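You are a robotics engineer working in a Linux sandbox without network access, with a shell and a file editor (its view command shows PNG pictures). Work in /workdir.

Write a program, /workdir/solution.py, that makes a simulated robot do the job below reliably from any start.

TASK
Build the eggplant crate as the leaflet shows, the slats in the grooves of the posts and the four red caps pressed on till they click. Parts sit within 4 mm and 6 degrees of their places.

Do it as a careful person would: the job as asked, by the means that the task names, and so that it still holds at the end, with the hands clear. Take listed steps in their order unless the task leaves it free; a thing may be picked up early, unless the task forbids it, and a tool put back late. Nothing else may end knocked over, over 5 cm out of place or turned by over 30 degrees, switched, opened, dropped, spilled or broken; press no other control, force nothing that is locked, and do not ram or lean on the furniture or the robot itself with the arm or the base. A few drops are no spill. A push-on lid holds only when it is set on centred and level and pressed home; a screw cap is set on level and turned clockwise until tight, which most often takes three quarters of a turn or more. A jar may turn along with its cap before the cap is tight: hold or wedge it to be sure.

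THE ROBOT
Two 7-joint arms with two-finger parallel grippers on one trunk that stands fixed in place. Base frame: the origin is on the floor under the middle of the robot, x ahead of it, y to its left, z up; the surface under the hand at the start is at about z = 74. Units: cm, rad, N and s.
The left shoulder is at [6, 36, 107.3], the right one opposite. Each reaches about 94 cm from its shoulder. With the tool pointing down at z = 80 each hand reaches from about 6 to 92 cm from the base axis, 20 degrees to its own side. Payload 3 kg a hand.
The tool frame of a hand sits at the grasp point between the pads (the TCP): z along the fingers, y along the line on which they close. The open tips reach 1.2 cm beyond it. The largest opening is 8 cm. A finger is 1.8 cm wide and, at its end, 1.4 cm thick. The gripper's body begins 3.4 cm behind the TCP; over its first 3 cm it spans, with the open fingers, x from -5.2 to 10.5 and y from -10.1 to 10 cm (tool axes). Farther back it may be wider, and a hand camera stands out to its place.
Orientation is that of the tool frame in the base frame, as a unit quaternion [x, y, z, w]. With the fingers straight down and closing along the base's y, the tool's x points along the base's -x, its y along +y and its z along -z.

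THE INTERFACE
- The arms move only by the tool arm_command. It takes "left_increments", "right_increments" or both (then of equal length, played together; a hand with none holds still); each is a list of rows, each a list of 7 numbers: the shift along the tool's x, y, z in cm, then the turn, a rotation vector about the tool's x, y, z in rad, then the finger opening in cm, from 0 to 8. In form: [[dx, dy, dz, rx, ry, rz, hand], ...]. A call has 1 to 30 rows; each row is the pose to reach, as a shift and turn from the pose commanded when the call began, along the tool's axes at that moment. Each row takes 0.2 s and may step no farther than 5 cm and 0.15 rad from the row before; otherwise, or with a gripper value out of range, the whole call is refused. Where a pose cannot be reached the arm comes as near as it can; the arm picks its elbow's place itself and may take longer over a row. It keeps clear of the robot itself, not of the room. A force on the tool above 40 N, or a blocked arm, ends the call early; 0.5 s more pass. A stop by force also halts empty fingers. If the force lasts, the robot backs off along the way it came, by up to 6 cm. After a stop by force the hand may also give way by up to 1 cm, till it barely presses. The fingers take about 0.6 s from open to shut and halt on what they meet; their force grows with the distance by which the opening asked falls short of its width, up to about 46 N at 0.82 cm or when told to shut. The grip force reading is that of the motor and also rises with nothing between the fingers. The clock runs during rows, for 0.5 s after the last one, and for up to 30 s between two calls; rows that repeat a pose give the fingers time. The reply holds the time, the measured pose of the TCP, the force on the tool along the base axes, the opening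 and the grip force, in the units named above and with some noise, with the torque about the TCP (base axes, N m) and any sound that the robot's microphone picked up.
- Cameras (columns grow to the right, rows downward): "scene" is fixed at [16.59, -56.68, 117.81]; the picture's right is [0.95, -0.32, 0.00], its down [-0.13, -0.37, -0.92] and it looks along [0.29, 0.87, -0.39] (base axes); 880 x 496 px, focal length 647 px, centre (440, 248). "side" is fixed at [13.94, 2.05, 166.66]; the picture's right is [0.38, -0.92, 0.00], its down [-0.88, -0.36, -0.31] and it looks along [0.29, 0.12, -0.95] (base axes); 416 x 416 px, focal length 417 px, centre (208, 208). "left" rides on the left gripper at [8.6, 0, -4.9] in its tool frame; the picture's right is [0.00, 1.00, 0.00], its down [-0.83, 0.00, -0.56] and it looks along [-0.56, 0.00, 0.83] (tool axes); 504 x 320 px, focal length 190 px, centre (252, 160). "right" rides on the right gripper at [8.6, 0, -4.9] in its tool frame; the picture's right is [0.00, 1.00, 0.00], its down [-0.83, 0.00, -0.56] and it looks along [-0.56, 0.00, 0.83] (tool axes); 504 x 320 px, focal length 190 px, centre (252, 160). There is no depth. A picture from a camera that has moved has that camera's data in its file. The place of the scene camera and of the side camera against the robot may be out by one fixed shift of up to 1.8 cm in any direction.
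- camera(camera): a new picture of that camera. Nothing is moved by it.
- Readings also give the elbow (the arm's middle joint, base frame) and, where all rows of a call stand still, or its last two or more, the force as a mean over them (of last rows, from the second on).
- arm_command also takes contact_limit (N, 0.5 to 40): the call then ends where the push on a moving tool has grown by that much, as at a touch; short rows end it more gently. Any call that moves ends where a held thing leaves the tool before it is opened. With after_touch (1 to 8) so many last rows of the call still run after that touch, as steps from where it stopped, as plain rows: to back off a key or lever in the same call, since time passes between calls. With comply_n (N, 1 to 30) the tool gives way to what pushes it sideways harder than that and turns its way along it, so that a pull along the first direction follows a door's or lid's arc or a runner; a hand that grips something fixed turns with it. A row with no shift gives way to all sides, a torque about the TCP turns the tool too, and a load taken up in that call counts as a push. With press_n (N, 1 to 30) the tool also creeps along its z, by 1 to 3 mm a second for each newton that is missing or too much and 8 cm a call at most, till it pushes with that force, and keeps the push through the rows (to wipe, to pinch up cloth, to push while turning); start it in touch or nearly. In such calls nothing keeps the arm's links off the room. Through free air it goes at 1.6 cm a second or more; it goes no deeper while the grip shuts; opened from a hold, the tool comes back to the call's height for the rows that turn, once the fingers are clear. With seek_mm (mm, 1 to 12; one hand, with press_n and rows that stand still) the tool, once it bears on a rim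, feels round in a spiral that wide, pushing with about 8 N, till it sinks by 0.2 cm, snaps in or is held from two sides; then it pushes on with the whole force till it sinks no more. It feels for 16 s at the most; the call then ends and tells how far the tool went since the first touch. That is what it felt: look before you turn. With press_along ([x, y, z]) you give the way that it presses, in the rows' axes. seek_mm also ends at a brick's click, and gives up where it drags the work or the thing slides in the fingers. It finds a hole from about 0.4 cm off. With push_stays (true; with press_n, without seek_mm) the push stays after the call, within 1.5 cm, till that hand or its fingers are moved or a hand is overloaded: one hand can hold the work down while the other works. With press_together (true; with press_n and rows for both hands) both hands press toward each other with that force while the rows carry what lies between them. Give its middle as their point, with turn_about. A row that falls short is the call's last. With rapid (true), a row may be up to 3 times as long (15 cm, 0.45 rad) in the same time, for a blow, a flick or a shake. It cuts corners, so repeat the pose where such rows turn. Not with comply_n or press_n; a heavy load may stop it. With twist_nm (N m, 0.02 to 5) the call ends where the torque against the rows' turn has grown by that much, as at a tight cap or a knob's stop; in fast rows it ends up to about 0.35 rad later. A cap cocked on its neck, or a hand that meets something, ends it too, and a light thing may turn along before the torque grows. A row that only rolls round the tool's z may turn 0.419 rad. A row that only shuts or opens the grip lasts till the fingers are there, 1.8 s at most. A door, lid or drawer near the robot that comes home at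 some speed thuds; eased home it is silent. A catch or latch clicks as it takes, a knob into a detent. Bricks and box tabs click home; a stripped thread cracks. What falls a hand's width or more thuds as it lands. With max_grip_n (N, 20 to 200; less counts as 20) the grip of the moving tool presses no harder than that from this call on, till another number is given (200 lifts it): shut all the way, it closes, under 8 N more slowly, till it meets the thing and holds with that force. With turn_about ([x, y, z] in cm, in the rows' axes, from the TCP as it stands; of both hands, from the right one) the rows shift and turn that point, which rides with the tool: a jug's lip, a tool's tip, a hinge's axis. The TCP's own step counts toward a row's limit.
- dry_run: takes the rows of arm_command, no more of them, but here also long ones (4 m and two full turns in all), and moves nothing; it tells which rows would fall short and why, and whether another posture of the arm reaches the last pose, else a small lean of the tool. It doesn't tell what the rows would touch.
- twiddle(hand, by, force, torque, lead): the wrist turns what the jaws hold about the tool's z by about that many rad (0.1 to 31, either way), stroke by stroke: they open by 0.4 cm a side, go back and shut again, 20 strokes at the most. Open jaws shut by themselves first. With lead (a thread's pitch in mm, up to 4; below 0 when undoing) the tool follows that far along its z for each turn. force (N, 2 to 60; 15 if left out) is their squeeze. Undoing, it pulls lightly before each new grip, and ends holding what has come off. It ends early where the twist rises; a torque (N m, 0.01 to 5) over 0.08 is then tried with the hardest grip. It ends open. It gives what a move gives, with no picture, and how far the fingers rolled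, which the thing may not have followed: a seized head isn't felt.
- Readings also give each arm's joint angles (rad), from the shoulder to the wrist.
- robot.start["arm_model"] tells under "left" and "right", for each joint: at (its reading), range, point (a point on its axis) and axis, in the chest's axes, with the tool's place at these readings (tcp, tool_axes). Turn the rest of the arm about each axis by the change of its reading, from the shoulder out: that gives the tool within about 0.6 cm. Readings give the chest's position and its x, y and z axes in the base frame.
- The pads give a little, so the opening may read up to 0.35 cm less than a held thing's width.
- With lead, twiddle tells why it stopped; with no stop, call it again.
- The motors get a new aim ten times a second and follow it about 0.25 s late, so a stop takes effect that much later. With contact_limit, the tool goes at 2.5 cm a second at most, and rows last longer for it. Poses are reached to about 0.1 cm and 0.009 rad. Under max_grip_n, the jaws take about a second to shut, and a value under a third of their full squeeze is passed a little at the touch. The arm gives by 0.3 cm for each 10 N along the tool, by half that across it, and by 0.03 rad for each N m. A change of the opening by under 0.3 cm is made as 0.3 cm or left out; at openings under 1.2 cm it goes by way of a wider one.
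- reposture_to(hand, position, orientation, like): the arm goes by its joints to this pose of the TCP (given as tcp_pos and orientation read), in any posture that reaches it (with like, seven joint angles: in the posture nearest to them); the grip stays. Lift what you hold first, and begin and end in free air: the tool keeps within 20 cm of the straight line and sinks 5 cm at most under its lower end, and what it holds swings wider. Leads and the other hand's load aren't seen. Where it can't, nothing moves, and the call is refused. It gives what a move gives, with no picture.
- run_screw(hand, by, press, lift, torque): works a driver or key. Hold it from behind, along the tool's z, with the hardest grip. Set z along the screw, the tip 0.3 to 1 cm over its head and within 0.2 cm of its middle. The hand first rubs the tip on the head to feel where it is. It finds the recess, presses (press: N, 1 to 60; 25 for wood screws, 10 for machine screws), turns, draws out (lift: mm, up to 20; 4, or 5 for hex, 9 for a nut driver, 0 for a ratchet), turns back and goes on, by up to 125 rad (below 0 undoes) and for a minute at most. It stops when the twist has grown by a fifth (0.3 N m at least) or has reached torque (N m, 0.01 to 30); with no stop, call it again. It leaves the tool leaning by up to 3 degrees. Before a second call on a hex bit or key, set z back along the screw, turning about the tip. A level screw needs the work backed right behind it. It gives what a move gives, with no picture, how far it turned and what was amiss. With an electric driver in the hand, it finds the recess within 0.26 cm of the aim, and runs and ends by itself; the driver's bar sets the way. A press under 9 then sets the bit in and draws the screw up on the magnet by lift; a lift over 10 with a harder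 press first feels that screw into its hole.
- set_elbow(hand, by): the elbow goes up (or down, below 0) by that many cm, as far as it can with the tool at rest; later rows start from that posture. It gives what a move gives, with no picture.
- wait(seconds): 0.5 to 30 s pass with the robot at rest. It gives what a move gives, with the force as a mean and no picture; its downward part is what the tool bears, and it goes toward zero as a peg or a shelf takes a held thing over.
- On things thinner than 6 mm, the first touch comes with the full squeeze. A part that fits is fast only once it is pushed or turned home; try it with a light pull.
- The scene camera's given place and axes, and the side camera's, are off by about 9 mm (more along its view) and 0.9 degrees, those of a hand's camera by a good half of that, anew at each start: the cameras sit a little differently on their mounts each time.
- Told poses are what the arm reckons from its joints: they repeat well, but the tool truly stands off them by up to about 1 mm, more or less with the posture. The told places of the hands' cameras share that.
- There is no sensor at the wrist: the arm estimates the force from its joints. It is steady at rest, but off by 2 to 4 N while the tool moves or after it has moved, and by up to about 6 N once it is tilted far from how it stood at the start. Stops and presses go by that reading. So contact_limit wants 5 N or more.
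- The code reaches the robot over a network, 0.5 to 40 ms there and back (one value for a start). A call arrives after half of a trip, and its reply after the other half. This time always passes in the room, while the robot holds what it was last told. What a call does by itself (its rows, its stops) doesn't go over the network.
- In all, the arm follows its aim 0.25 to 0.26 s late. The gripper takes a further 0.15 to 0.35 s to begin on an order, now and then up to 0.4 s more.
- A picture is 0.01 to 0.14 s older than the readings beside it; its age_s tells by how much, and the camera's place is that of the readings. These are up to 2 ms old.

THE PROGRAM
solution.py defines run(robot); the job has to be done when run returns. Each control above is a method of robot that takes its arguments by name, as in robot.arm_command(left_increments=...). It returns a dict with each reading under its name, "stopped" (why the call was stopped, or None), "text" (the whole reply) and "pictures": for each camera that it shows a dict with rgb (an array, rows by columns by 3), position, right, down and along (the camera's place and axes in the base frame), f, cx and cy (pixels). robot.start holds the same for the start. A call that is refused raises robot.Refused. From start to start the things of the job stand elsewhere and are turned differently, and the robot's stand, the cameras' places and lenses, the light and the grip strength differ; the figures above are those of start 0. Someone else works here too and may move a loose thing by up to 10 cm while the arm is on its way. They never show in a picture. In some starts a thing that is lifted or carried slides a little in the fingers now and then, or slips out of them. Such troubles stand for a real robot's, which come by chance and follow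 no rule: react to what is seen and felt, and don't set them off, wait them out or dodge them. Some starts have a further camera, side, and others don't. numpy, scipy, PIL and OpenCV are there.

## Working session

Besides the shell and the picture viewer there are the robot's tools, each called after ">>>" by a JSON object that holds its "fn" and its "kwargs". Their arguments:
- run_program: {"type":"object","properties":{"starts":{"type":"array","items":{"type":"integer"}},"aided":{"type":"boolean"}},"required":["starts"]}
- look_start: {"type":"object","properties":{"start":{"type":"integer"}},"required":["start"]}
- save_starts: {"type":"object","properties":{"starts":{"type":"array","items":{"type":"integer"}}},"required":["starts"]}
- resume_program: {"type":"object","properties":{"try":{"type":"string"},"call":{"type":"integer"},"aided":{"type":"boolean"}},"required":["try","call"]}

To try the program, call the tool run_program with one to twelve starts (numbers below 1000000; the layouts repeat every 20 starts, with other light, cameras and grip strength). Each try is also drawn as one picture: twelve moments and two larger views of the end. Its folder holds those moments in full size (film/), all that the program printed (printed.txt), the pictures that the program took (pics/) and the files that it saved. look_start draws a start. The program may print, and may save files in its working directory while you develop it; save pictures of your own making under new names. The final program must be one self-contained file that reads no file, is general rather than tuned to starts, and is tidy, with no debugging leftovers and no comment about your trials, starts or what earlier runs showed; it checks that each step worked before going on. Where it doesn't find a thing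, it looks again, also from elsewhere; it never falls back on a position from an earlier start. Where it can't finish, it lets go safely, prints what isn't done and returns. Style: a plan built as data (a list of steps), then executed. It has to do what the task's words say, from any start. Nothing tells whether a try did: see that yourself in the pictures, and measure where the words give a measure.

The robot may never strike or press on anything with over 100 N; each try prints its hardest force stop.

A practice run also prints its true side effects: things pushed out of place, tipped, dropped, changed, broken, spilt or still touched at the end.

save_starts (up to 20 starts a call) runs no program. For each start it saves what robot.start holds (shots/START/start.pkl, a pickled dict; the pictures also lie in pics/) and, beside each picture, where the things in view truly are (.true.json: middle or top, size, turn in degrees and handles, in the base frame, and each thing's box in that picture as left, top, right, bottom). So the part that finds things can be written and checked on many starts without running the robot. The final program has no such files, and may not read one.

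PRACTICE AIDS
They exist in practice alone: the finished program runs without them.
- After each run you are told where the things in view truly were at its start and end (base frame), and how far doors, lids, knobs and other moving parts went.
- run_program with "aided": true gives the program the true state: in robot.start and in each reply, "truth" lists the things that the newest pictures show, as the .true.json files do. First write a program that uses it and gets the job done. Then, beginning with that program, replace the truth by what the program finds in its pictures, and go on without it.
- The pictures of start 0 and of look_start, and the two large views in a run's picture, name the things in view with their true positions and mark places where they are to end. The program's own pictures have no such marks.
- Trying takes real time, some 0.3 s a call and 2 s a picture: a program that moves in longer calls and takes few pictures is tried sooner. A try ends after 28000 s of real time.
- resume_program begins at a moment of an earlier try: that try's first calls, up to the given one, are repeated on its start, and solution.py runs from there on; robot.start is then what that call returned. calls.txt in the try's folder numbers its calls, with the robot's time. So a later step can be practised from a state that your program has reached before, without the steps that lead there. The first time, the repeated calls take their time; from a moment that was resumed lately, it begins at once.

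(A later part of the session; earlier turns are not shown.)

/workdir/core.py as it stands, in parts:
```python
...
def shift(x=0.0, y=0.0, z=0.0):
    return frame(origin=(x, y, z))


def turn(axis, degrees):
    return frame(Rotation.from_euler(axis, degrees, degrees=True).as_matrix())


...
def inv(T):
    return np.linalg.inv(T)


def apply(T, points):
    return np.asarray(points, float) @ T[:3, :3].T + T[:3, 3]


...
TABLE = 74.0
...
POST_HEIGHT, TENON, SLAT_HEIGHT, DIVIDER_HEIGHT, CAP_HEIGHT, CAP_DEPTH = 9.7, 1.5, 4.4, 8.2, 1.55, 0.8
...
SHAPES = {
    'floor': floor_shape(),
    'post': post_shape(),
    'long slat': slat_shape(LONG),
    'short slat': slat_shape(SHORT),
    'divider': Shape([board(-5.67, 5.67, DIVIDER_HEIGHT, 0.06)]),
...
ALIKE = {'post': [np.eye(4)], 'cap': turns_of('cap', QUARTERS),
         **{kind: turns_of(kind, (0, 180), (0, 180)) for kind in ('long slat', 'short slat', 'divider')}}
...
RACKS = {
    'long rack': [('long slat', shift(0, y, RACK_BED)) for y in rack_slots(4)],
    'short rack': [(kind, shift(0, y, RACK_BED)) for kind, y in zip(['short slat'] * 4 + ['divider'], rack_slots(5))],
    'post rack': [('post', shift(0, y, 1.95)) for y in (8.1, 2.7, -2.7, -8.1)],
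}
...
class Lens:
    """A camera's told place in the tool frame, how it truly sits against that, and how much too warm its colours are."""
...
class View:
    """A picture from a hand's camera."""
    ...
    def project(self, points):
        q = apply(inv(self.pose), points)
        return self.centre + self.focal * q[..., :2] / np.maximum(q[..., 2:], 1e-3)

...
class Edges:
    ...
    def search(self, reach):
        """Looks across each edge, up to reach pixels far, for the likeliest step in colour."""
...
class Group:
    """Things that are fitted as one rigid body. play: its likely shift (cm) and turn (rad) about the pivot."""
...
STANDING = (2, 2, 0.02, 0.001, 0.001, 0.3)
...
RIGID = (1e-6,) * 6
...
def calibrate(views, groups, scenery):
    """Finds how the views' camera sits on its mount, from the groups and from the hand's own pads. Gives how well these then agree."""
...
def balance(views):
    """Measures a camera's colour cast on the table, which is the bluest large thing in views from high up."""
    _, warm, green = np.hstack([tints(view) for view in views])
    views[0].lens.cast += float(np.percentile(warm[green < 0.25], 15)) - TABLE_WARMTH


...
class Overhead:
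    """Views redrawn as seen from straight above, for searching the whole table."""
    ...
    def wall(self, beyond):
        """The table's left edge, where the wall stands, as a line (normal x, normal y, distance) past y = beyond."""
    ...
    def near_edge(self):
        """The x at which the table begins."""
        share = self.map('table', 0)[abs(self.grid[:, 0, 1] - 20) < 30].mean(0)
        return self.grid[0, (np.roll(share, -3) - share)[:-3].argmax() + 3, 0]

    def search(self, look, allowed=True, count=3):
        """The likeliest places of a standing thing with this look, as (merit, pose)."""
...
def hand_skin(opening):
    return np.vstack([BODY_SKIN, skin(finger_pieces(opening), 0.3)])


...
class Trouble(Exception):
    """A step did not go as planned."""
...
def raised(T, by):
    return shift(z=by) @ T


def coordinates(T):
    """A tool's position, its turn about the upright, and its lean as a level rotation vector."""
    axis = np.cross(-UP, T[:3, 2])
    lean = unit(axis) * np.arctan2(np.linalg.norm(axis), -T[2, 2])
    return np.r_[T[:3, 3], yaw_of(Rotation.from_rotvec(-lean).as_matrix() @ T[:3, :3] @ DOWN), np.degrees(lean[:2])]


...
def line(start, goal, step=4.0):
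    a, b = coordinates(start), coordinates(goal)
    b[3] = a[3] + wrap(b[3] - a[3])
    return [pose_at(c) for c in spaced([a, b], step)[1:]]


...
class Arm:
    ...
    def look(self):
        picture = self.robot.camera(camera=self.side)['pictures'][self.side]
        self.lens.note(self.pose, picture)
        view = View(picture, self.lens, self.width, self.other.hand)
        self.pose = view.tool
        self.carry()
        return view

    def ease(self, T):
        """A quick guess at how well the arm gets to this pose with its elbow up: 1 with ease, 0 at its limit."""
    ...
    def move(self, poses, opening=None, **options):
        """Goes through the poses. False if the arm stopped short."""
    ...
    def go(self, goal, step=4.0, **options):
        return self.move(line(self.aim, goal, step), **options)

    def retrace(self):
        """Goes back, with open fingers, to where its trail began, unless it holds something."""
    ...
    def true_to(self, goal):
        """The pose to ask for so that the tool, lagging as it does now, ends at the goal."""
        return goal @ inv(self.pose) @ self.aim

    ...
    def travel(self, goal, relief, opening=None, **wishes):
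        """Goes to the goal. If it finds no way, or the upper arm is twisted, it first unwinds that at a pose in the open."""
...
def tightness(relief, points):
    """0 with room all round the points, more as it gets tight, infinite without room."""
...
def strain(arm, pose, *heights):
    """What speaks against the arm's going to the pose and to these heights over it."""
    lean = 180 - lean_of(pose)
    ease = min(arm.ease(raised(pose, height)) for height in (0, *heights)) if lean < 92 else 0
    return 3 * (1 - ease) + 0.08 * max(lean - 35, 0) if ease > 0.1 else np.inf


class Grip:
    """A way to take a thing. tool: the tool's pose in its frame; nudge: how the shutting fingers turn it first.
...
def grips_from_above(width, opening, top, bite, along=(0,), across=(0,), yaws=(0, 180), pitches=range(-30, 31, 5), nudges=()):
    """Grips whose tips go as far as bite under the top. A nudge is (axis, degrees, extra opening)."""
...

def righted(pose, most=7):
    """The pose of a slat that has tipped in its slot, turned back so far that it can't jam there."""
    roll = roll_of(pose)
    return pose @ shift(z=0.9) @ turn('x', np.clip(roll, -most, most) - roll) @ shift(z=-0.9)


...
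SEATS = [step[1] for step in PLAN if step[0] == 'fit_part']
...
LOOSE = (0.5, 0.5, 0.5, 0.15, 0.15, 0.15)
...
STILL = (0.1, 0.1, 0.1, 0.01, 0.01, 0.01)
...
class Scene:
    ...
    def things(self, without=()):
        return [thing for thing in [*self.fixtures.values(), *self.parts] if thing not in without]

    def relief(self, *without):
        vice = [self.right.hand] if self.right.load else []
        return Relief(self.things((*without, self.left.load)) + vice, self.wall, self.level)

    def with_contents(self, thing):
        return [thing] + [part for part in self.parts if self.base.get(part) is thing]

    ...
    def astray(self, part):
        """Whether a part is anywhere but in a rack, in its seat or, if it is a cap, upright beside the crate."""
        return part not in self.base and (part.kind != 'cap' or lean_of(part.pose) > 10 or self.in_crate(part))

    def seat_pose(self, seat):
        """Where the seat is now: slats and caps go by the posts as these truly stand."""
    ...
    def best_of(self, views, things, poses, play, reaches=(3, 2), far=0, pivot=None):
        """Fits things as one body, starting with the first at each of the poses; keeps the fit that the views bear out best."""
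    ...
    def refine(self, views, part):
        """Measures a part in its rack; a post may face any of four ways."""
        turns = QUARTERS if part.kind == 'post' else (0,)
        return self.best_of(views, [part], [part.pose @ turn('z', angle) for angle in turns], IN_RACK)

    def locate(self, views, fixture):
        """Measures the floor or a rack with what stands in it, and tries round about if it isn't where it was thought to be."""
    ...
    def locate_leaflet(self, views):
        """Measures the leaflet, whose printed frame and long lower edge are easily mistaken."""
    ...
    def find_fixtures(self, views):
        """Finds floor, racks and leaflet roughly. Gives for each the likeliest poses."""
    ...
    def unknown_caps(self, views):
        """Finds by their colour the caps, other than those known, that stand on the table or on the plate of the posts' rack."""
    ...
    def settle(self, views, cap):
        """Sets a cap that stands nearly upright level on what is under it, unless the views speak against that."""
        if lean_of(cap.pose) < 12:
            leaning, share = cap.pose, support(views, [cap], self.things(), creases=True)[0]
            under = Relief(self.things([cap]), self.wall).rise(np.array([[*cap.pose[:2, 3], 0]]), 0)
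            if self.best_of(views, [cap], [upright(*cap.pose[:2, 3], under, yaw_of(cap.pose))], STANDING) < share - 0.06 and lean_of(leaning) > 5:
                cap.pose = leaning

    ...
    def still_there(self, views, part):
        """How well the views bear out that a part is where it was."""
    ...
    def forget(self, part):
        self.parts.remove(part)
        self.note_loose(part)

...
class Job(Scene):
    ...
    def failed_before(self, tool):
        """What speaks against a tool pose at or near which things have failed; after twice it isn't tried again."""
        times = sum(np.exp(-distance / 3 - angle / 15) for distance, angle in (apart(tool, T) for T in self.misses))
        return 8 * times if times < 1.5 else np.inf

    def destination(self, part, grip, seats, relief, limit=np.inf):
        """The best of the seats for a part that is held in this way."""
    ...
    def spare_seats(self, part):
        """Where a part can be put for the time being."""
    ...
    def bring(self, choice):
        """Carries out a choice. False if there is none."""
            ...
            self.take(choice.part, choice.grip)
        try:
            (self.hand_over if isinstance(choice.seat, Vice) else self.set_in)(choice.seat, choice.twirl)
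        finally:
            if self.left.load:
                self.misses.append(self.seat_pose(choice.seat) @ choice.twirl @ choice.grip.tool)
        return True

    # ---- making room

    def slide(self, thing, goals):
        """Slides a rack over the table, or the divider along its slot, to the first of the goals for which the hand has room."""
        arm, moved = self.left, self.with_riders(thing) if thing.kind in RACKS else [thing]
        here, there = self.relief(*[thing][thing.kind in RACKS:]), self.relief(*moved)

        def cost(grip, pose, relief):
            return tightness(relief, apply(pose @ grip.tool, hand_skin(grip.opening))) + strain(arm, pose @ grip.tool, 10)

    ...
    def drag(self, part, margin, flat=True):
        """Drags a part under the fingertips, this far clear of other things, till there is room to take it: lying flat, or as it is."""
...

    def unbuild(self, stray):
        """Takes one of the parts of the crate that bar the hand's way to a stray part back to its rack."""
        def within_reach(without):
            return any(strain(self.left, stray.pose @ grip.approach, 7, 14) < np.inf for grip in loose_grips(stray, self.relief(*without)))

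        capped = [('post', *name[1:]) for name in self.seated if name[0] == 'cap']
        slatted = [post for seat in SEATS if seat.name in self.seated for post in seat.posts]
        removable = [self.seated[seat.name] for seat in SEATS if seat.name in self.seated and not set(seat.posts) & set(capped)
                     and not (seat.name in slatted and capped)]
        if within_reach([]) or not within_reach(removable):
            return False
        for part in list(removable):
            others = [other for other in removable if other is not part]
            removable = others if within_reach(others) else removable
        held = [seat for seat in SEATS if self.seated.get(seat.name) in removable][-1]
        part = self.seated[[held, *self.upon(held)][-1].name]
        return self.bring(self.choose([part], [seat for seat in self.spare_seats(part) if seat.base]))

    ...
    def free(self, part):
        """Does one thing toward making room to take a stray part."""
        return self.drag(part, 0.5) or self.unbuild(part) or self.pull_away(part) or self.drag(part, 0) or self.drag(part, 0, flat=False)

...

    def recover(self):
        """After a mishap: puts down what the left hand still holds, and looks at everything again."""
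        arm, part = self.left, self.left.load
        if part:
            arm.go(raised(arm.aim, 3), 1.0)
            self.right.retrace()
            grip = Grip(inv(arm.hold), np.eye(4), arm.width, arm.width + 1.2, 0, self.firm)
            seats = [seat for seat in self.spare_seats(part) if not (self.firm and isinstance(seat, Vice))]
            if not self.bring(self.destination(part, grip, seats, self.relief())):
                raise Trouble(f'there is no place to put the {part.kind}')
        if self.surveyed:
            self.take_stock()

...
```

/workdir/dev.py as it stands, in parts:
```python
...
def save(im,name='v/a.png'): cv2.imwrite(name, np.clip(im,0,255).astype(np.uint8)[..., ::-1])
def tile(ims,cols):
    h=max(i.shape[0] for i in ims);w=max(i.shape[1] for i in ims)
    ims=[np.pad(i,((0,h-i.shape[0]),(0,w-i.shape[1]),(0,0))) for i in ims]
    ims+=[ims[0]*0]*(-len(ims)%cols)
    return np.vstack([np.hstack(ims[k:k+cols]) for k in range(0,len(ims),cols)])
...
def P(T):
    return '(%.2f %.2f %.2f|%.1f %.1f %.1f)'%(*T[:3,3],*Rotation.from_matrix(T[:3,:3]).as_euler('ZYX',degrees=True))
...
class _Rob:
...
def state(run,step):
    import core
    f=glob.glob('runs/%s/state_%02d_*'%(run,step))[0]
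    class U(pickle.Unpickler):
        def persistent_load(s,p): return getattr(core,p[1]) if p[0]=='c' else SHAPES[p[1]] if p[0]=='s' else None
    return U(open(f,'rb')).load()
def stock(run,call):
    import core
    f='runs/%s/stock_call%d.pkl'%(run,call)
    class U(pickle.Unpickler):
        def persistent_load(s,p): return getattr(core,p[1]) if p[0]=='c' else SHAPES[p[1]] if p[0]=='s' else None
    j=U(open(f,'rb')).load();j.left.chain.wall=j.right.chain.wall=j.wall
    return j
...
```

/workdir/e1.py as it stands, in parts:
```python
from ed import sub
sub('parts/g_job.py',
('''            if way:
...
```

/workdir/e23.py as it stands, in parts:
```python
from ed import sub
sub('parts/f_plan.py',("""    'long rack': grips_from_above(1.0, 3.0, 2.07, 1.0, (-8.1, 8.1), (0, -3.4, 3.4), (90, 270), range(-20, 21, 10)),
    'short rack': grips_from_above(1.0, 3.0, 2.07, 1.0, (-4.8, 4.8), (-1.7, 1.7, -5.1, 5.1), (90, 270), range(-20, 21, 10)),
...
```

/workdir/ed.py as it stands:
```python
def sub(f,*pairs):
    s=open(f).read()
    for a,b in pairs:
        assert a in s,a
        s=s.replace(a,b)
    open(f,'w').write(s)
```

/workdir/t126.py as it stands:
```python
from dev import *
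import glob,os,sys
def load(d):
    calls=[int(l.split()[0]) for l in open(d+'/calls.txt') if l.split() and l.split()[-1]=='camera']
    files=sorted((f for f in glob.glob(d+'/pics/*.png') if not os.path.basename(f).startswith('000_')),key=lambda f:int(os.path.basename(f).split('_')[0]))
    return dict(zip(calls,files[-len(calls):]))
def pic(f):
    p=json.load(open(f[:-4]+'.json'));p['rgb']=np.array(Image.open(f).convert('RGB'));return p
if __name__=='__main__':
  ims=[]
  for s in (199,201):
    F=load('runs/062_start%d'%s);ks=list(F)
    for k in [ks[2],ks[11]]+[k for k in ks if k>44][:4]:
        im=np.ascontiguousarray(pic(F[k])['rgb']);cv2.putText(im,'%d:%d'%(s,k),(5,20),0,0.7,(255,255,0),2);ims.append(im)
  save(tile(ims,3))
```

View /workdir/v/b.png

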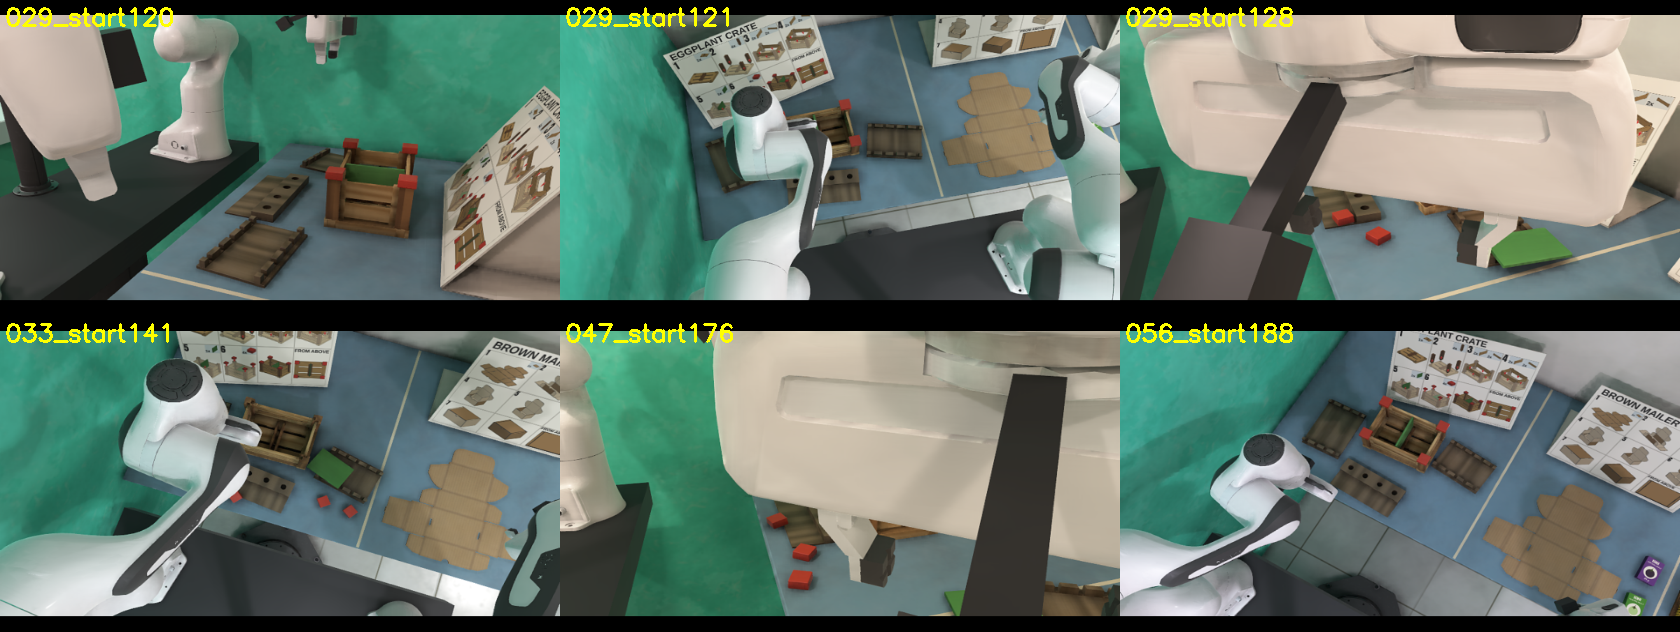

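>>> {"fn": "save_starts", "kwargs": {"starts": [228,176]}}

```text
shots/228: start.pkl, pics/000_scene.true.json, pics/000_right.true.json, pics/000_left.true.json, pics/000_side.true.json
shots/176: start.pkl, pics/000_scene.true.json, pics/000_right.true.json, pics/000_left.true.json, pics/000_side.true.json
```

```bash
cd /workdir && grep -n "def fit" -A62 parts/c_vision.py | head -90; grep -n "def near_edge" -B22 -A14 parts/d_search.py; cat ed.py; grep camera runs/068_start228/calls.txt | awk '$1>700 && $1<850{printf "%s(%s) ",$1,$2}'
```

```text
198:def fit(views, groups, scenery, reaches=(4, 3, 2, 2), lens=None, far=0):
199-    """Moves the groups, and the lens if one is given, till their edges lie on those in the views, at first up to far pixels off."""
200-    count = len(groups)
201-    slack_play = ARM_PLAY if len(views) > 1 else RIGID
202-    stiffness = np.concatenate([g.play for g in groups] + [LENS_PLAY if lens else RIGID] + [slack_play] * len(views)) ** -2.0
203-    scenery, mount = {*scenery, *(thing for group in groups for thing in group.things)}, views[0].lens.error
204-    for round_, reach in enumerate(reaches):
205-        seen = []
206-        for (k, view), (i, group) in itertools.product(enumerate(views), enumerate(groups)):
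207-            all_edges = [Edges(view, thing, scenery) for thing in group.things]
208-            if far and round_ < 2:
209-                sweep(all_edges, far)
210-            seen += [(k, i, edges.search(reach)) for edges in all_edges]
211-        for again in range(4):
212-            now = [inv(g.origin) @ g.pivot for g in groups] + [inv(mount) @ views[0].lens.error] + [v.slack for v in views]
213-            normal, pull = np.diag(stiffness), -stiffness * np.concatenate([untwist(T) for T in now])
214-            for k, i, edges in seen:
215-                if len(edges.index) < 3:
216-                    continue
217-                view, n = edges.view, edges.normals
218-                p = apply(inv(groups[i].pivot) @ edges.thing.pose, edges.thing.shape.points[edges.index])
219-                to_camera = inv(view.pose) @ groups[i].pivot
220-                q = apply(to_camera, p)
221-                miss = ((edges.pixels - view.centre - view.focal * q[:, :2] / q[:, 2:]) * n).sum(1) + edges.offset
222-                by_point = view.focal / q[:, 2:] * np.c_[n, -(n * q[:, :2]).sum(1) / q[:, 2]]
223-                by_shift, by_camera = by_point @ to_camera[:3, :3], -np.c_[by_point, np.cross(q, by_point)]
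224-                slopes = np.c_[by_shift, np.cross(p, by_shift), by_camera, by_camera]
225-                weight = edges.weight / (1 + ((miss if again else edges.offset) / (0.2 * reach)) ** 2) ** 2
226-                columns = (6 * np.array([[i], [count], [count + 1 + k]]) + np.arange(6)).ravel()
227-                normal[np.ix_(columns, columns)] += slopes.T @ (slopes * weight[:, None])
228-                pull[columns] += slopes.T @ (weight * miss)
229-            steps = np.linalg.solve(normal, pull).reshape(-1, 6)
230-            for group, step in zip(groups, steps):
231-                group.move_to(group.pivot @ twist(step))
232-            if lens:
233-                lens.error = lens.error @ twist(steps[count])
234-            for view, step in zip(views, steps[count + 1:]):
235-                view.slack = view.slack @ twist(step)
236-
237-
238-def calibrate(views, groups, scenery):
239-    """Finds how the views' camera sits on its mount, from the groups and from the hand's own pads. Gives how well these then agree."""
240-    lens, pad_views, tried = views[0].lens, [view.of_pads() for view in views[:4]], []
241-    for depth in (0, -1, 1, -2, 2):
242-        lens.error = shift(z=depth)
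243-        for group in groups:
244-            group.move_to(group.origin)
245-        fit(views, groups, scenery, (6, 5, 4, 3), lens, 20)
246-        fit(views + pad_views, groups + [Group([PADS], RIGID)], scenery, (5, 4, 3, 3, 2, 2), lens)
247-        merit = support(views, groups[0].things, scenery, creases=True)[0] + 0.3 * support(pad_views, [PADS], [])[0]
248-        tried.append((merit, lens.error, [group.pivot for group in groups]))
249-    merit, lens.error, pivots = max(tried, key=lambda result: result[0])
250-    for group, pivot in zip(groups, pivots):
251-        group.move_to(pivot)
252-    fit(views + [view.of_pads() for view in views], groups + [Group([PADS], RIGID)], scenery, (3, 2, 2, 2), lens)
253-    return merit / 1.3
254-
255-
256-def ramp(value, low, high):
257-    return np.clip((value - low) / (high - low), 0, 1)
258-
259-
260-def tints(view):
def sub(f,*pairs):
    s=open(f).read()
    for a,b in pairs:
        assert a in s,a
        s=s.replace(a,b)
    open(f,'w').write(s)
701(1529.0) 710(1549.4) 711(1549.8) 717(1563.2) 718(1563.5) 723(1579.3) 731(1593.5) 732(1593.6) 737(1603.8) 738(1603.9) 742(1610.8) 752(1630.6) 755(1634.7) 758(1640.4) 761(1644.2) 764(1648.3) 768(1656.5) 771(1659.4) 774(1678.0) 777(1682.1) 780(1687.9) 783(1691.6) 786(1695.7) 791(1721.7) 794(1725.8) 797(1731.6) 800(1735.3) 803(1739.5) 807(1747.7) 810(1750.5) 813(1757.4) 816(1761.4) 819(1767.2) 822(1770.9) 825(1775.0) 830(1797.9) 833(1802.1) 836(1807.7) 839(1811.5) 842(1815.6) 846(1824.1) 849(1826.9) 
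```

```bash
cd /workdir && grep -n "near_edge" -A12 parts/d_search.py | head -40; python - <<'E'
from ed import sub
sub('parts/f_plan.py',('''def righted(pose, most=7):''','''def slant_of(pose):
    """How far a board leans from upright, toward its own -y."""
    return np.degrees(np.arctan2(pose[2, 1], pose[2, 2]))


def erected(pose):
    """The pose of a leaning board when it has been tipped upright about its foot."""
    return pose @ shift(y=-0.3) @ turn('x', -slant_of(pose)) @ shift(y=0.3)


class Lever:
    """A way to tip the lying divider up into a grip: a long edge rides on the slanting pad of one open finger, bite from its tip."""

    def __init__(self, grip, roll, opening, bite):
        self.grip, self.roll, self.opening, self.bite = grip, roll, opening, bite
        self.cost = grip.cost + 0.15 * (35 - roll) + 0.15 * opening + 4 * (1 - bite)

    def tool(self, pose, by, ahead):
        """The tool's pose when the divider has been tipped up from this pose by so many degrees, and pushed so far ahead."""
        slant = slant_of(pose) - by
        edge = erected(pose) @ shift(y=ahead - 0.3) @ turn('x', slant) @ shift(z=DIVIDER_HEIGHT) @ turn('x', min(self.roll - slant, -5))
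        return edge @ shift(0, self.opening / 2, 2.0 - self.bite - DIVIDER_HEIGHT) @ self.grip.tool

    def start(self, pose):
        return self.tool(pose, 0, -0.5 - 0.6 * self.bite)

    def way(self, pose, by):
        return [self.tool(pose, angle, 0.1 + 0.02 * angle) for angle in np.arange(0, max(by, 0) + 1, 3)]


LEVERS = sorted((Lever(*choice) for choice in itertools.product(
    grips_from_above(0.7, 2.4, DIVIDER_HEIGHT, 2.0, (0, -1, 1, -2, 2, -3, 3), pitches=(0, -10, 10)), (35, 30, 25), (5.0, 6.5, 8.0), (1.0, 0.8, 0.6))),
    key=lambda lever: lever.cost)


def righted(pose, most=7):'''))
sub('parts/g_job.py',('''    def unbuild(self, stray):''','''    def lever_for(self, divider):
        """The best lever for the lying divider, and its pose with the edge to be raised as its top; None if there is no room for any."""
        here, there, best = self.relief(), self.relief(divider), (np.inf, None, None)
        for lever, pose in itertools.product(LEVERS, [T for T in (divider.pose @ twirl for twirl in ALIKE['divider']) if slant_of(T) > 30]):
            start, hand = lever.start(pose), hand_skin(lever.opening)
            cost = lever.cost + self.failed_before(start) + tightness(here, apply(start, hand)) if lever.cost < best[0] else np.inf
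            if cost < best[0]:
                way = lever.way(pose, slant_of(pose) - 30)[::3] + [erected(pose) @ lever.grip.tool]
                cost += max(tightness(there, apply(T, hand)) for T in way) + strain(self.left, start, 6, 14) + strain(self.left, way[-1], 10)
                best = (cost, lever, pose) if cost < best[0] else best
        return best[1:]

    def tip_up(self, divider):
        """Tips the lying divider up by an edge that is off the table, looking at it on the way, and takes it as it stands."""
        arm, (lever, pose) = self.left, self.lever_for(divider)
        if not lever:
            return False
        divider.pose, self.unsure = pose, True
        self.right.retrace()
        self.misses.append(lever.start(pose))
        arm.travel(raised(lever.start(pose), 4), self.relief(), lever.opening, onward=4)
        self.best_of([arm.look()], [divider], [pose], STILL)
        if not arm.go(arm.true_to(lever.start(divider.pose)), 0.4, contact_limit=8):
            raise Trouble('the fingers met something beside the divider')
        while slant_of(divider.pose) > 36:
            before, by = divider.pose, min(slant_of(divider.pose) - 27, 18)
            way = [arm.true_to(T) for T in lever.way(before, by)]
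            arm.move(line(arm.aim, way[0], 0.3) + way, contact_limit=10)
            edge = shift(y=-0.3, z=DIVIDER_HEIGHT)
            poses = [before @ turn('x', -by) @ edge @ turn('x', angle) @ inv(edge) for angle in range(-20, 9, 4)]
            share = self.best_of([arm.look()], [divider], [before, *poses], LOOSE, (6, 4, 3, 2), 14)
            if share < 0.5 or slant_of(divider.pose) > slant_of(before) - 3:
                raise Trouble('the divider did not rise')
        arm.go(arm.true_to(erected(divider.pose) @ lever.grip.tool), 0.3, contact_limit=10)
        arm.grip(0)
        if abs(arm.width - 0.7) > 0.35:
            arm.grip(lever.opening)
            raise Trouble('the fingers missed the divider')
        arm.load, arm.hold, self.firm = divider, inv(lever.grip.tool), True
        arm.go(raised(arm.aim, 2.5), 0.6)
        return True

    def unbuild(self, stray):'''),
('''        return self.drag(part, 0.5) or self.unbuild(part)''','''        if part.kind == 'divider' and self.tip_up(part):
            self.put_down()
            return True
        return self.drag(part, 0.5) or self.unbuild(part)'''),
('''    def recover(self):
        """After a mishap: puts down what the left hand still holds, and looks at everything again."""
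        arm, part = self.left, self.left.load
        if part:
            arm.go(raised(arm.aim, 3), 1.0)
            self.right.retrace()
            grip = Grip(inv(arm.hold), np.eye(4), arm.width, arm.width + 1.2, 0, self.firm)
            seats = [seat for seat in self.spare_seats(part) if not (self.firm and isinstance(seat, Vice))]
            if not self.bring(self.destination(part, grip, seats, self.relief())):
                raise Trouble(f'there is no place to put the {part.kind}')
        if self.surveyed:''','''    def recover(self):
        """After a mishap: puts down what the left hand still holds, and looks at everything again."""
        if self.left.load:
            self.put_down()
        if self.surveyed:'''),
('''    # ---- making room
''','''    def put_down(self):
        """Puts what the left hand holds in a rack or, failing that, on the table."""
        arm, part = self.left, self.left.load
        arm.go(raised(arm.aim, 3), 0.6)
        self.right.retrace()
        grip = Grip(inv(arm.hold), np.eye(4), arm.width, arm.width + 1.2, 0, self.firm)
        seats = [seat for seat in self.spare_seats(part) if not (self.firm and isinstance(seat, Vice))]
        if not self.bring(self.destination(part, grip, seats, self.relief())):
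            raise Trouble(f'there is no place to put the {part.kind}')

    # ---- making room
'''),
('''inv(lever.grip.tool), True
        arm.go(raised(arm.aim, 2.5), 0.6)
''','''inv(lever.grip.tool), True
'''))
E
python build.py && cp good_067.py solution.py
cat > mk.py <<'E'
"""mk.py RUN START CALL: rebuilds the Job state (12 parts seated, divider loose) from a clean run's pictures"""
from dev import *
from dev import _Rob
from t126 import load,pic
import core,sys,warnings;warnings.simplefilter('ignore')
run,s,call=sys.argv[1],int(sys.argv[2]),int(sys.argv[3]);d='runs/%s_start%d'%(run,s)
F=load(d);ks=list(F)
st=pickle.load(open('shots/%d/start.pkl'%s,'rb'));st.setdefault('text','')
j=Job(_Rob(st));L=j.left.lens
def V(k,w=8):
    p=pic(F[k]);return View(p,j.left.lens if 'left' in F[k] else j.right.lens,w)
first_right=min(k for k in ks if 'right' in F[k])
views=[V(k) for k in ks[:2]];balance(views);likely=j.find_fixtures(views);floor=j.fixtures['floor']
views+=[V(k) for k in ks[2:] if k<first_right]
print(calibrate(views,[Group([floor],STANDING)],j.things()))
for kind in RACKS:
    rack,*parts=j.with_contents(j.fixtures[kind]);j.best_of(views,[rack,*parts],likely[kind],STANDING,(4,4,3,2),8);j.locate(views,rack)
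    print(kind,P(rack.pose),[round(j.refine(views,p),2) for p in parts])
j.locate_leaflet(views);o=Overhead(views)
j.wall[:],j.edge=o.wall(j.fixtures['long rack'].pose[1,3]+5),o.near_edge()
j.homes={j.fixtures[k]:j.fixtures[k].pose for k in ('long rack','short rack')}
for cap in j.unknown_caps(views): j.settle(views,cap);j.parts.append(cap)
vr=[V(k) for k in ks if 'right' in F[k] and k<first_right+12]
print(calibrate(vr,[Group(j.with_contents(j.fixtures[k]),RIGID) for k in('short rack','floor')],j.things()))
print(j.wall,j.edge,[(t.kind,P(t.pose)) for t in j.things() if t.kind in('cap','leaflet','floor')])
for seat in SEATS[:12]:
    part=[p for p in j.parts if p.kind==seat.kind and p not in j.seated.values()][0]
    part.pose=j.seat_pose(seat);j.base[part]=floor;j.seated[seat.name]=part
j.forget([p for p in j.parts if p.kind=='divider'][0])
vs=[V(k) for k in ks if call-40<k<=call and 'left' in F[k]]
for kind in ('floor',*RACKS): j.locate(vs,j.fixtures[kind]);print(kind,P(j.fixtures[kind].pose))
j.search(vs);j.surveyed=True
for p in j.parts:
    if p not in j.seated.values(): print(p.kind,P(p.pose),round(j.still_there(vs,p),2),j.astray(p))
class PK(pickle.Pickler):
    def persistent_id(s,o):
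        if isinstance(o,type) and o.__name__ in ('Thing','Arm','Lens','Chain','Job','Seat','Group','Vice'): return ('c',o.__name__)
        if isinstance(o,Shape): return ('s',[k for k in SHAPES if SHAPES[k] is o][0])
        if isinstance(o,_Rob): return ('r',0)
        if isinstance(o,View): return ('n',0)
PK(open(d+'/stock_call%d.pkl'%call,'wb')).dump(j)
E
time python mk.py 068 228 786; grep -n "def note" -B8 -A10 parts/c_vision.py
```

```text
0.9027699988758285
long rack (65.94 36.29 73.96|1.0 -0.0 0.1) [np.float64(0.98), np.float64(0.92), np.float64(0.98), np.float64(0.96)]
short rack (74.05 -7.49 74.00|-6.7 0.0 -0.0) [np.float64(0.97), np.float64(0.97), np.float64(0.99), np.float64(0.97), np.float64(0.92)]
post rack (55.54 15.80 73.97|-3.6 -0.2 -0.0) [np.float64(0.93), np.float64(0.93), np.float64(0.97), np.float64(0.97)]
0.919278731544352
[-1.66533454e-16  1.00000000e+00  5.30723234e+01] 44.75 [('floor', '(72.62 14.41 73.99|92.0 0.0 -0.0)'), ('leaflet', '(91.01 -3.40 73.99|12.2 0.0 -0.0)'), ('cap', '(50.54 6.75 74.36|7.2 -0.0 0.0)'), ('cap', '(52.17 36.76 74.00|51.3 -0.0 -0.0)'), ('cap', '(54.62 -1.15 74.00|24.4 -0.0 0.0)'), ('cap', '(76.60 48.30 74.00|12.7 -0.0 -0.0)')]
floor (72.77 14.14 74.00|92.4 -0.1 -0.0)
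long rack (66.00 36.28 73.96|0.7 -0.0 0.1)
short rack (74.02 -7.54 74.00|-6.6 -0.0 -0.0)
post rack (55.60 15.78 73.97|-3.6 -0.1 -0.0)
cap (50.54 6.75 74.36|7.2 -0.0 0.0) 0.94 False
cap (52.17 36.76 74.00|51.3 -0.0 -0.0) 0.95 False
cap (54.62 -1.15 74.00|24.4 -0.0 0.0) 0.95 False
cap (76.60 48.30 74.00|12.7 -0.0 -0.0) 0.94 False
divider (72.44 -13.46 77.30|175.3 0.8 -111.5) 0.93 True
7-
8-
9-class Lens:
10-    """A camera's told place in the tool frame, how it truly sits against that, and how much too warm its colours are."""
11-
12-    def __init__(self):
13-        self.mount, self.error, self.cast, self.readings = MOUNT, np.eye(4), 0.0, []
14-
15:    def note(self, tool, picture):
16-        """Takes the told mount from the readings so far, where these differ from MOUNT by more than their noise."""
17-        self.readings.append(untwist(inv(tool @ MOUNT) @ told_pose(picture)))
18-        offset = np.median(self.readings, axis=0)
19-        self.mount = MOUNT @ twist(offset * (abs(offset) > READING_NOISE))
20-
21-
22-def told_pose(picture):
23-    axes = Rotation.from_matrix(np.array([picture['right'], picture['down'], picture['along']], float).T).as_matrix()
24-    return frame(axes, picture['position'])
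25-
real	1m15.667s
user	1m25.632s
sys	0m1.318s
```

```bash
cd /workdir && ls runs/029_start128/*.pkl runs/033_start141/*.pkl | tr '\n' ' '; grep -n "near_edge" -A10 parts/*.py | head -30; cat > t140.py <<'E'
from dev import *
import warnings;warnings.simplefilter('ignore')
import sys
for run,call in [a.split(':') for a in sys.argv[1:]]:
    j=stock(run,int(call));j.level=TABLE;j.misses=[]
    d=[p for p in j.parts if p.kind=='divider'][0];t=time.time()
    lv,pose=j.lever_for(d);print(run,P(d.pose),'%.1fs'%(time.time()-t))
    if lv:
        print(' roll',lv.roll,'open',lv.opening,'bite',lv.bite,'slant',slant_of(pose))
        for T in [lv.start(pose)]+lv.way(pose,slant_of(pose)-30)[::3]+[erected(pose)@lv.grip.tool]: print('   ',coordinates(T).round(1),'tip',apply(T,(0,lv.opening/2,1.2)).round(2),apply(T,(0,-lv.opening/2,1.2)).round(2))
E
python t140.py 068_start228:786
```

```text
runs/029_start128/snaps.pkl runs/029_start128/state_00_call0.pkl runs/029_start128/state_01_call42.pkl runs/029_start128/state_02_call60.pkl runs/029_start128/state_03_call79.pkl runs/029_start128/state_04_call98.pkl runs/029_start128/state_05_call117.pkl runs/029_start128/state_06_call140.pkl runs/029_start128/state_07_call160.pkl runs/029_start128/state_08_call180.pkl runs/029_start128/state_09_call306.pkl runs/029_start128/state_10_call325.pkl runs/029_start128/state_11_call382.pkl runs/029_start128/state_12_call402.pkl runs/029_start128/state_13_call423.pkl runs/029_start128/state_20_call1138.pkl runs/029_start128/stock_call1018.pkl runs/029_start128/stock_call1060.pkl runs/029_start128/stock_call1099.pkl runs/029_start128/stock_call1138.pkl runs/029_start128/stock_call285.pkl runs/029_start128/stock_call363.pkl runs/029_start128/stock_call821.pkl runs/029_start128/stock_call860.pkl runs/029_start128/stock_call899.pkl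 runs/029_start128/stock_call938.pkl runs/029_start128/stock_call977.pkl runs/029_start128/tape.pkl runs/033_start141/snaps.pkl runs/033_start141/state_00_call0.pkl runs/033_start141/state_01_call48.pkl runs/033_start141/state_02_call66.pkl runs/033_start141/state_03_call85.pkl runs/033_start141/state_04_call104.pkl runs/033_start141/state_05_call125.pkl runs/033_start141/state_06_call305.pkl runs/033_start141/state_07_call453.pkl runs/033_start141/state_08_call993.pkl runs/033_start141/state_09_call1030.pkl runs/033_start141/state_10_call1078.pkl runs/033_start141/state_11_call1111.pkl runs/033_start141/state_12_call1210.pkl runs/033_start141/state_13_call1295.pkl runs/033_start141/state_20_call1853.pkl runs/033_start141/stock_call1365.pkl runs/033_start141/stock_call1427.pkl runs/033_start141/stock_call1489.pkl runs/033_start141/stock_call1551.pkl runs/033_start141/stock_call1636.pkl runs/033_start141/stock_call1703.pkl runs/033_start141/stock_call1776.pkl runs/033_start141/stock_call1853.pkl runs/033_start141/stock_call197.pkl runs/033_start141/stock_call305.pkl runs/033_start141/stock_call371.pkl runs/033_start141/stock_call434.pkl runs/033_start141/stock_call524.pkl runs/033_start141/stock_call972.pkl runs/033_start141/tape.pkl parts/c_vision.py:341:    def near_edge(self):
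parts/c_vision.py-342-        """The x at which the table begins."""
parts/c_vision.py-343-        share = self.map('table', 0)[abs(self.grid[:, 0, 1] - 20) < 30].mean(0)
parts/c_vision.py-344-        return self.grid[0, (np.roll(share, -3) - share)[:-3].argmax() + 3, 0]
parts/c_vision.py-345-
parts/c_vision.py-346-    def search(self, look, allowed=True, count=3):
parts/c_vision.py-347-        """The likeliest places of a standing thing with this look, as (merit, pose)."""
parts/c_vision.py-348-        half = int(max(np.hypot(r[i], r[j]) for *_, rectangles in look for r in rectangles for i in (0, 1) for j in (2, 3)) / self.CELL) + 2
parts/c_vision.py-349-        kernels = {}
parts/c_vision.py-350-        for material, height, weight, rectangles in look:
parts/c_vision.py-351-            layer = np.zeros((2 * half + 1, 2 * half + 1), np.float32)
--
parts/g_job.py:239:        self.wall[:], self.edge = overhead.wall(self.fixtures['long rack'].pose[1, 3] + 5), overhead.near_edge()
parts/g_job.py-240-        self.homes = {self.fixtures[kind]: self.fixtures[kind].pose for kind in ('long rack', 'short rack')}
parts/g_job.py-241-        for cap in self.unknown_caps(views):
parts/g_job.py-242-            self.settle(views, cap)
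parts/g_job.py-243-            self.parts.append(cap)
parts/g_job.py-244-        self.calibrate_right()
parts/g_job.py-245-        self.surveyed = True
parts/g_job.py-246-
parts/g_job.py-247-    def calibrate_right(self):
parts/g_job.py-248-        rack = self.fixtures['short rack']
parts/g_job.py-249-        self.left.travel(tool_pose(42, 34, 104), self.relief())
068_start228 (72.44 -13.46 77.30|175.3 0.8 -111.5) 6.3s
```

```bash
cd /workdir && cat > t141.py <<'E'
from dev import *
import warnings;warnings.simplefilter('ignore')
import sys,collections
run,call=sys.argv[1].split(':')
j=stock(run,int(call));j.level=TABLE;j.misses=[]
d=[p for p in j.parts if p.kind=='divider'][0];print(P(d.pose),P(j.fixtures['short rack'].pose),P(j.fixtures['floor'].pose))
here,there=j.relief(),j.relief(d)
for pose in [T for T in (d.pose@tw for tw in ALIKE['divider']) if slant_of(T)>30]:
    print('slant',slant_of(pose));C=collections.Counter();n=0
    for lv in LEVERS:
        s=lv.start(pose);h=hand_skin(lv.opening)
        if tightness(here,apply(s,h))==np.inf: C['start']+=1;continue
        way=lv.way(pose,slant_of(pose)-30)[::3]+[erected(pose)@lv.grip.tool]
        if max(tightness(there,apply(T,h)) for T in way)==np.inf: C['way']+=1;continue
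        e=[j.left.ease(T) for T in (s,raised(s,6),raised(s,14),way[-1],raised(way[-1],10))]
        C['ok' if min(e)>0.1 else 'ease']+=1
        if n<6: n+=1;print(lv.roll,lv.opening,lv.bite,coordinates(s).round(),np.round(e,2))
    print(C)
E
python t141.py 068_start228:786; python t141.py 029_start128:821;python t141.py 033_start141:1365
```

```text
(72.44 -13.46 77.30|175.3 0.8 -111.5) (74.02 -7.54 74.00|-6.6 -0.0 -0.0) (72.77 14.14 74.00|92.4 -0.1 -0.0)
slant 111.48171727906205
Counter({'start': 1134})
slant 68.51828272093795
35 5.0 1.0 [ 72. -14.  79. 175. -35.   2.] [ 0.04  0.25  0.36 -1.96 -1.95]
35 5.0 1.0 [ 72. -14.  79.  -5. -35.   2.] [ 0.04  0.25  0.36 -1.96 -1.95]
35 5.0 1.0 [ 72. -14.  79.  -8. -34.  13.] [-0.6  -0.41 -0.35 -2.69 -2.71]
35 6.5 1.0 [ 72. -15.  79. 175. -35.   2.] [-0.    0.2   0.29 -1.96 -1.95]
35 6.5 1.0 [ 72. -15.  79. 178. -35.  -8.] [ 0.52  0.68  0.83 -1.3  -1.24]
35 6.5 1.0 [ 72. -15.  79.  -5. -35.   2.] [-0.    0.2   0.29 -1.96 -1.95]
Counter({'ease': 889, 'start': 243, 'way': 2})
(74.74 -10.68 76.32|172.6 0.3 -90.3) (74.00 -7.26 73.99|-7.0 0.0 -0.0) (72.51 14.73 74.00|92.0 -0.0 0.0)
slant 90.29916894646111
35 5.0 1.0 [ 74. -18.  78.  -7.  35.  -5.] [-3.79 -3.67 -3.67 -0.9  -0.96]
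35 5.0 1.0 [ 74. -18.  78.  -4.  36.   6.] [-4.59 -4.49 -4.51 -1.72 -1.82]
35 5.0 1.0 [ 74. -18.  78. 173.  35.  -5.] [-3.79 -3.67 -3.67 -0.9  -0.96]
35 5.0 1.0 [ 74. -18.  78. 170.  33. -15.] [-3.03 -2.89 -2.86 -0.16 -0.16]
35 6.5 1.0 [ 74. -17.  78.  -7.  35.  -5.] [-3.69 -3.57 -3.58 -0.9  -0.96]
35 6.5 1.0 [ 74. -17.  78.  -4.  36.   6.] [-4.48 -4.39 -4.42 -1.72 -1.82]
Counter({'ease': 1134})
slant 89.70083105353888
30 8.0 0.6 [ 75. -13.  79. -10. -28.  14.] [-1.39 -1.24 -1.21 -2.98 -3.06]
25 5.0 0.6 [ 75. -12.  78. 173. -25.   3.] [-0.44 -0.26 -0.2  -1.98 -2.03]
25 5.0 0.6 [ 75. -12.  78. 175. -26.  -7.] [ 0.17  0.4   0.52 -1.27 -1.27]
25 5.0 0.6 [ 75. -12.  78.  -7. -25.   3.] [-0.44 -0.26 -0.2  -1.98 -2.03]
25 5.0 0.6 [ 75. -12.  78. -10. -23.  13.] [-1.19 -1.04 -1.01 -2.76 -2.85]
25 6.5 0.6 [ 74. -12.  78. 173. -25.   3.] [-0.49 -0.31 -0.26 -1.98 -2.03]
Counter({'start': 1042, 'ease': 92})
(50.15 -4.87 74.98|-110.9 -1.2 78.7) (46.28 -9.19 73.99|-12.5 -0.0 0.2) (51.16 14.47 74.02|91.5 0.0 -0.2)
slant 78.7102673023616
Counter({'start': 868, 'way': 266})
slant 101.2897326976384
Counter({'start': 1134})
```

```bash
cd /workdir; sed -n 283,345p parts/c_vision.py; python - <<'E'
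from dev import *
import glob
seen={}
for f in sorted(glob.glob('runs/0[3-6]*/state_01_*.pkl')):
    s=int(f.split('start')[1].split('/')[0])
    try: j=state(f.split('/')[1],1)
    except Exception as e: continue
    seen.setdefault(s%20,[]).append((round(float(getattr(j,'edge',0)),1),round(float(np.degrees(np.arctan2(-j.wall[0],j.wall[1]))),1),round(float(j.wall[2]),1)))
for k in sorted(seen): print(k,seen[k][-4:])
E
```

```text
def ring(x0, x1, y0, y1, width=1.2):
    return [(x0 - width, x0, y0, y1), (x1, x1 + width, y0, y1), (x0, x1, y0 - width, y0), (x0, x1, y1, y1 + width)]


def strips(length, places, width=0.7):
    return [(-length / 2, length / 2, y - width / 2, y + width / 2) for y in places]


def slat_rack_look(length, slots):
    top, between = RACK_BED + SLAT_HEIGHT - 0.4, [y + d for y in slots for d in (-1.0, 1.0)]
    beyond = [(a * (length / 2 + 0.4), a * (length / 2 + 1.6), y - 0.35, y + 0.35) for a in SIGNS for y in slots]
    return [('pale', top, 1.5, strips(length, slots)), ('pale', top, -1.0, strips(length, between)), ('pale', top, -0.5, beyond)]


# How the things look from above, the least mistakable first: (material, height, weight, rectangles x0, x1, y0, y1).
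LOOKS = {
    'floor': [('pale', DECK, 1.6, [(-10.9, 10.9, -7.6, 7.6)]), ('pale', DECK, -0.8, ring(-10.9, 10.9, -7.6, 7.6)),
              ('pale', DECK, -0.8, strips(16, (-2.6, 2.6), 0.5) +
               [(a * 9.0, a * 10.0, b * 5.7, b * 6.7) for a in SIGNS for b in SIGNS])],
    'short rack': slat_rack_look(SHORT, rack_slots(5)[:4]) + [('green', 7.5, 0.5, strips(SHORT, rack_slots(5)[4:]))],
    'post rack': [('dark', 0.5, 1, [(-8, 2.25, -10.7, 10.7)]), ('wood', 0.5, -1, ring(-8, 2.25, -10.7, 10.7)),
                  ('wood', 11.0, 0.5, strips(2.4, (8.1, 2.7, -2.7, -8.1), 2.4))],
    'long rack': slat_rack_look(LONG, rack_slots(4)),
    'leaflet': [('paper', 0.6, 1, [(0, 1.0, -20.9, 20.9)]), ('table', 0.6, 0.7, [(-1.2, -0.2, -20.9, 20.9)]),
                ('paper', 0.6, -0.3, [(0, 1.0, 21.2, 23), (0, 1.0, -23, -21.2)])],
}


class Overhead:
    """Views redrawn as seen from straight above, for searching the whole table."""
    CELL = 0.25

    def __init__(self, views, area=(15, 100, -30, 75)):
        self.views, self.colours, self.maps = views, [colours(view) for view in views], {}
        self.grid = np.dstack(np.meshgrid(np.arange(*area[:2], self.CELL), np.arange(*area[2:], self.CELL)))

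    def map(self, material, height):
        if (material, height) not in self.maps:
            points, total, count = np.dstack([self.grid, np.full(self.grid.shape[:2], TABLE + height)]), 0, 1e-6
            for view, colour in zip(self.views, self.colours):
                pixels = view.project(points)
                seen = view.shows(pixels) * (sample(view.mask(view.fingers), pixels) < 0.5)
                total, count = total + seen * sample(colour[material], pixels), count + seen
            self.maps[material, height] = (total / count).astype(np.float32)
        return self.maps[material, height]

    def wall(self, beyond):
        """The table's left edge, where the wall stands, as a line (normal x, normal y, distance) past y = beyond."""
        table, y, best = self.map('table', 0), self.grid[:, 0, 1], (0.0, np.array([0, 1.0, self.grid[-1, 0, 1]]))
        fall = np.maximum(np.roll(table, 2, axis=0) - np.roll(table, -2, axis=0), 0)[:, abs(self.grid[0, :, 0] - 60) < 22]
        for slope in np.arange(-0.2, 0.2, 0.005):
            shear = np.float32([[1, 0, 0], [-slope, 1, slope * fall.shape[1] / 2]])
            merit = cv2.warpAffine(fall, shear, fall.shape[::-1]).mean(1) * (y > beyond) * (y < y[-4])
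            if merit.max() > best[0]:
                near = merit * (abs(y - y[merit.argmax()]) < 0.8)
                best = merit.max(), np.array([-slope, 1, near @ y / near.sum() - slope * 60]) / np.hypot(slope, 1)
        return best[1]

    def near_edge(self):
        """The x at which the table begins."""
        share = self.map('table', 0)[abs(self.grid[:, 0, 1] - 20) < 30].mean(0)
        return self.grid[0, (np.roll(share, -3) - share)[:-3].argmax() + 3, 0]

0 [(24.8, 0.0, 53.1)]
1 [(24.8, 0.0, 53.2), (24.8, 0.0, 53.2), (24.8, 0.0, 53.2)]
2 [(29.8, 0.0, 58.2), (30.0, 0.0, 58.2)]
3 [(29.8, 0.0, 58.4), (30.0, 0.0, 58.3)]
4 [(25.0, 0.0, 53.2)]
5 [(30.0, 0.0, 57.9), (30.0, 0.0, 58.3)]
9 [(40.0, 0.0, 63.1), (39.8, 0.0, 63.2)]
10 [(24.8, 0.0, 53.2)]
13 [(40.0, 0.0, 63.3), (40.0, 0.0, 63.3), (40.0, 0.0, 63.3), (39.8, 0.0, 63.1)]
15 [(35.0, 0.0, 63.2)]
16 [(40.0, 0.0, 58.2), (40.0, 0.0, 58.1)]
17 [(34.8, 0.6, 52.6)]
18 [(39.8, 0.0, 58.2)]
19 [(35.0, 0.0, 53.1), (34.8, 0.0, 53.2)]
```

```bash
cd /workdir && python - <<'E'
from dev import *
from t126 import load,pic
ims=[]
for d in ('068_start220','068_start222'):
  F=load('runs/'+d);ks=list(F)
  for k in ks[:1]+[ks[4]]:
    p=pic(F[k]);v=View(p,Lens(),8);im=cv2.resize(p['rgb'],None,fx=1.6,fy=1.6)
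    for x in (15,20,25,30):
        for y in range(-30,51,4):
            u=v.project(np.array([[x,y,74.]]))[0]*1.6
            cv2.circle(im,(int(u[0]),int(u[1])),2,{15:(255,0,0),20:(255,255,0),25:(0,255,0),30:(255,0,255)}[x],-1)
    ims.append(im)
save(tile(ims,2))
E
```

```text
(no output)
```

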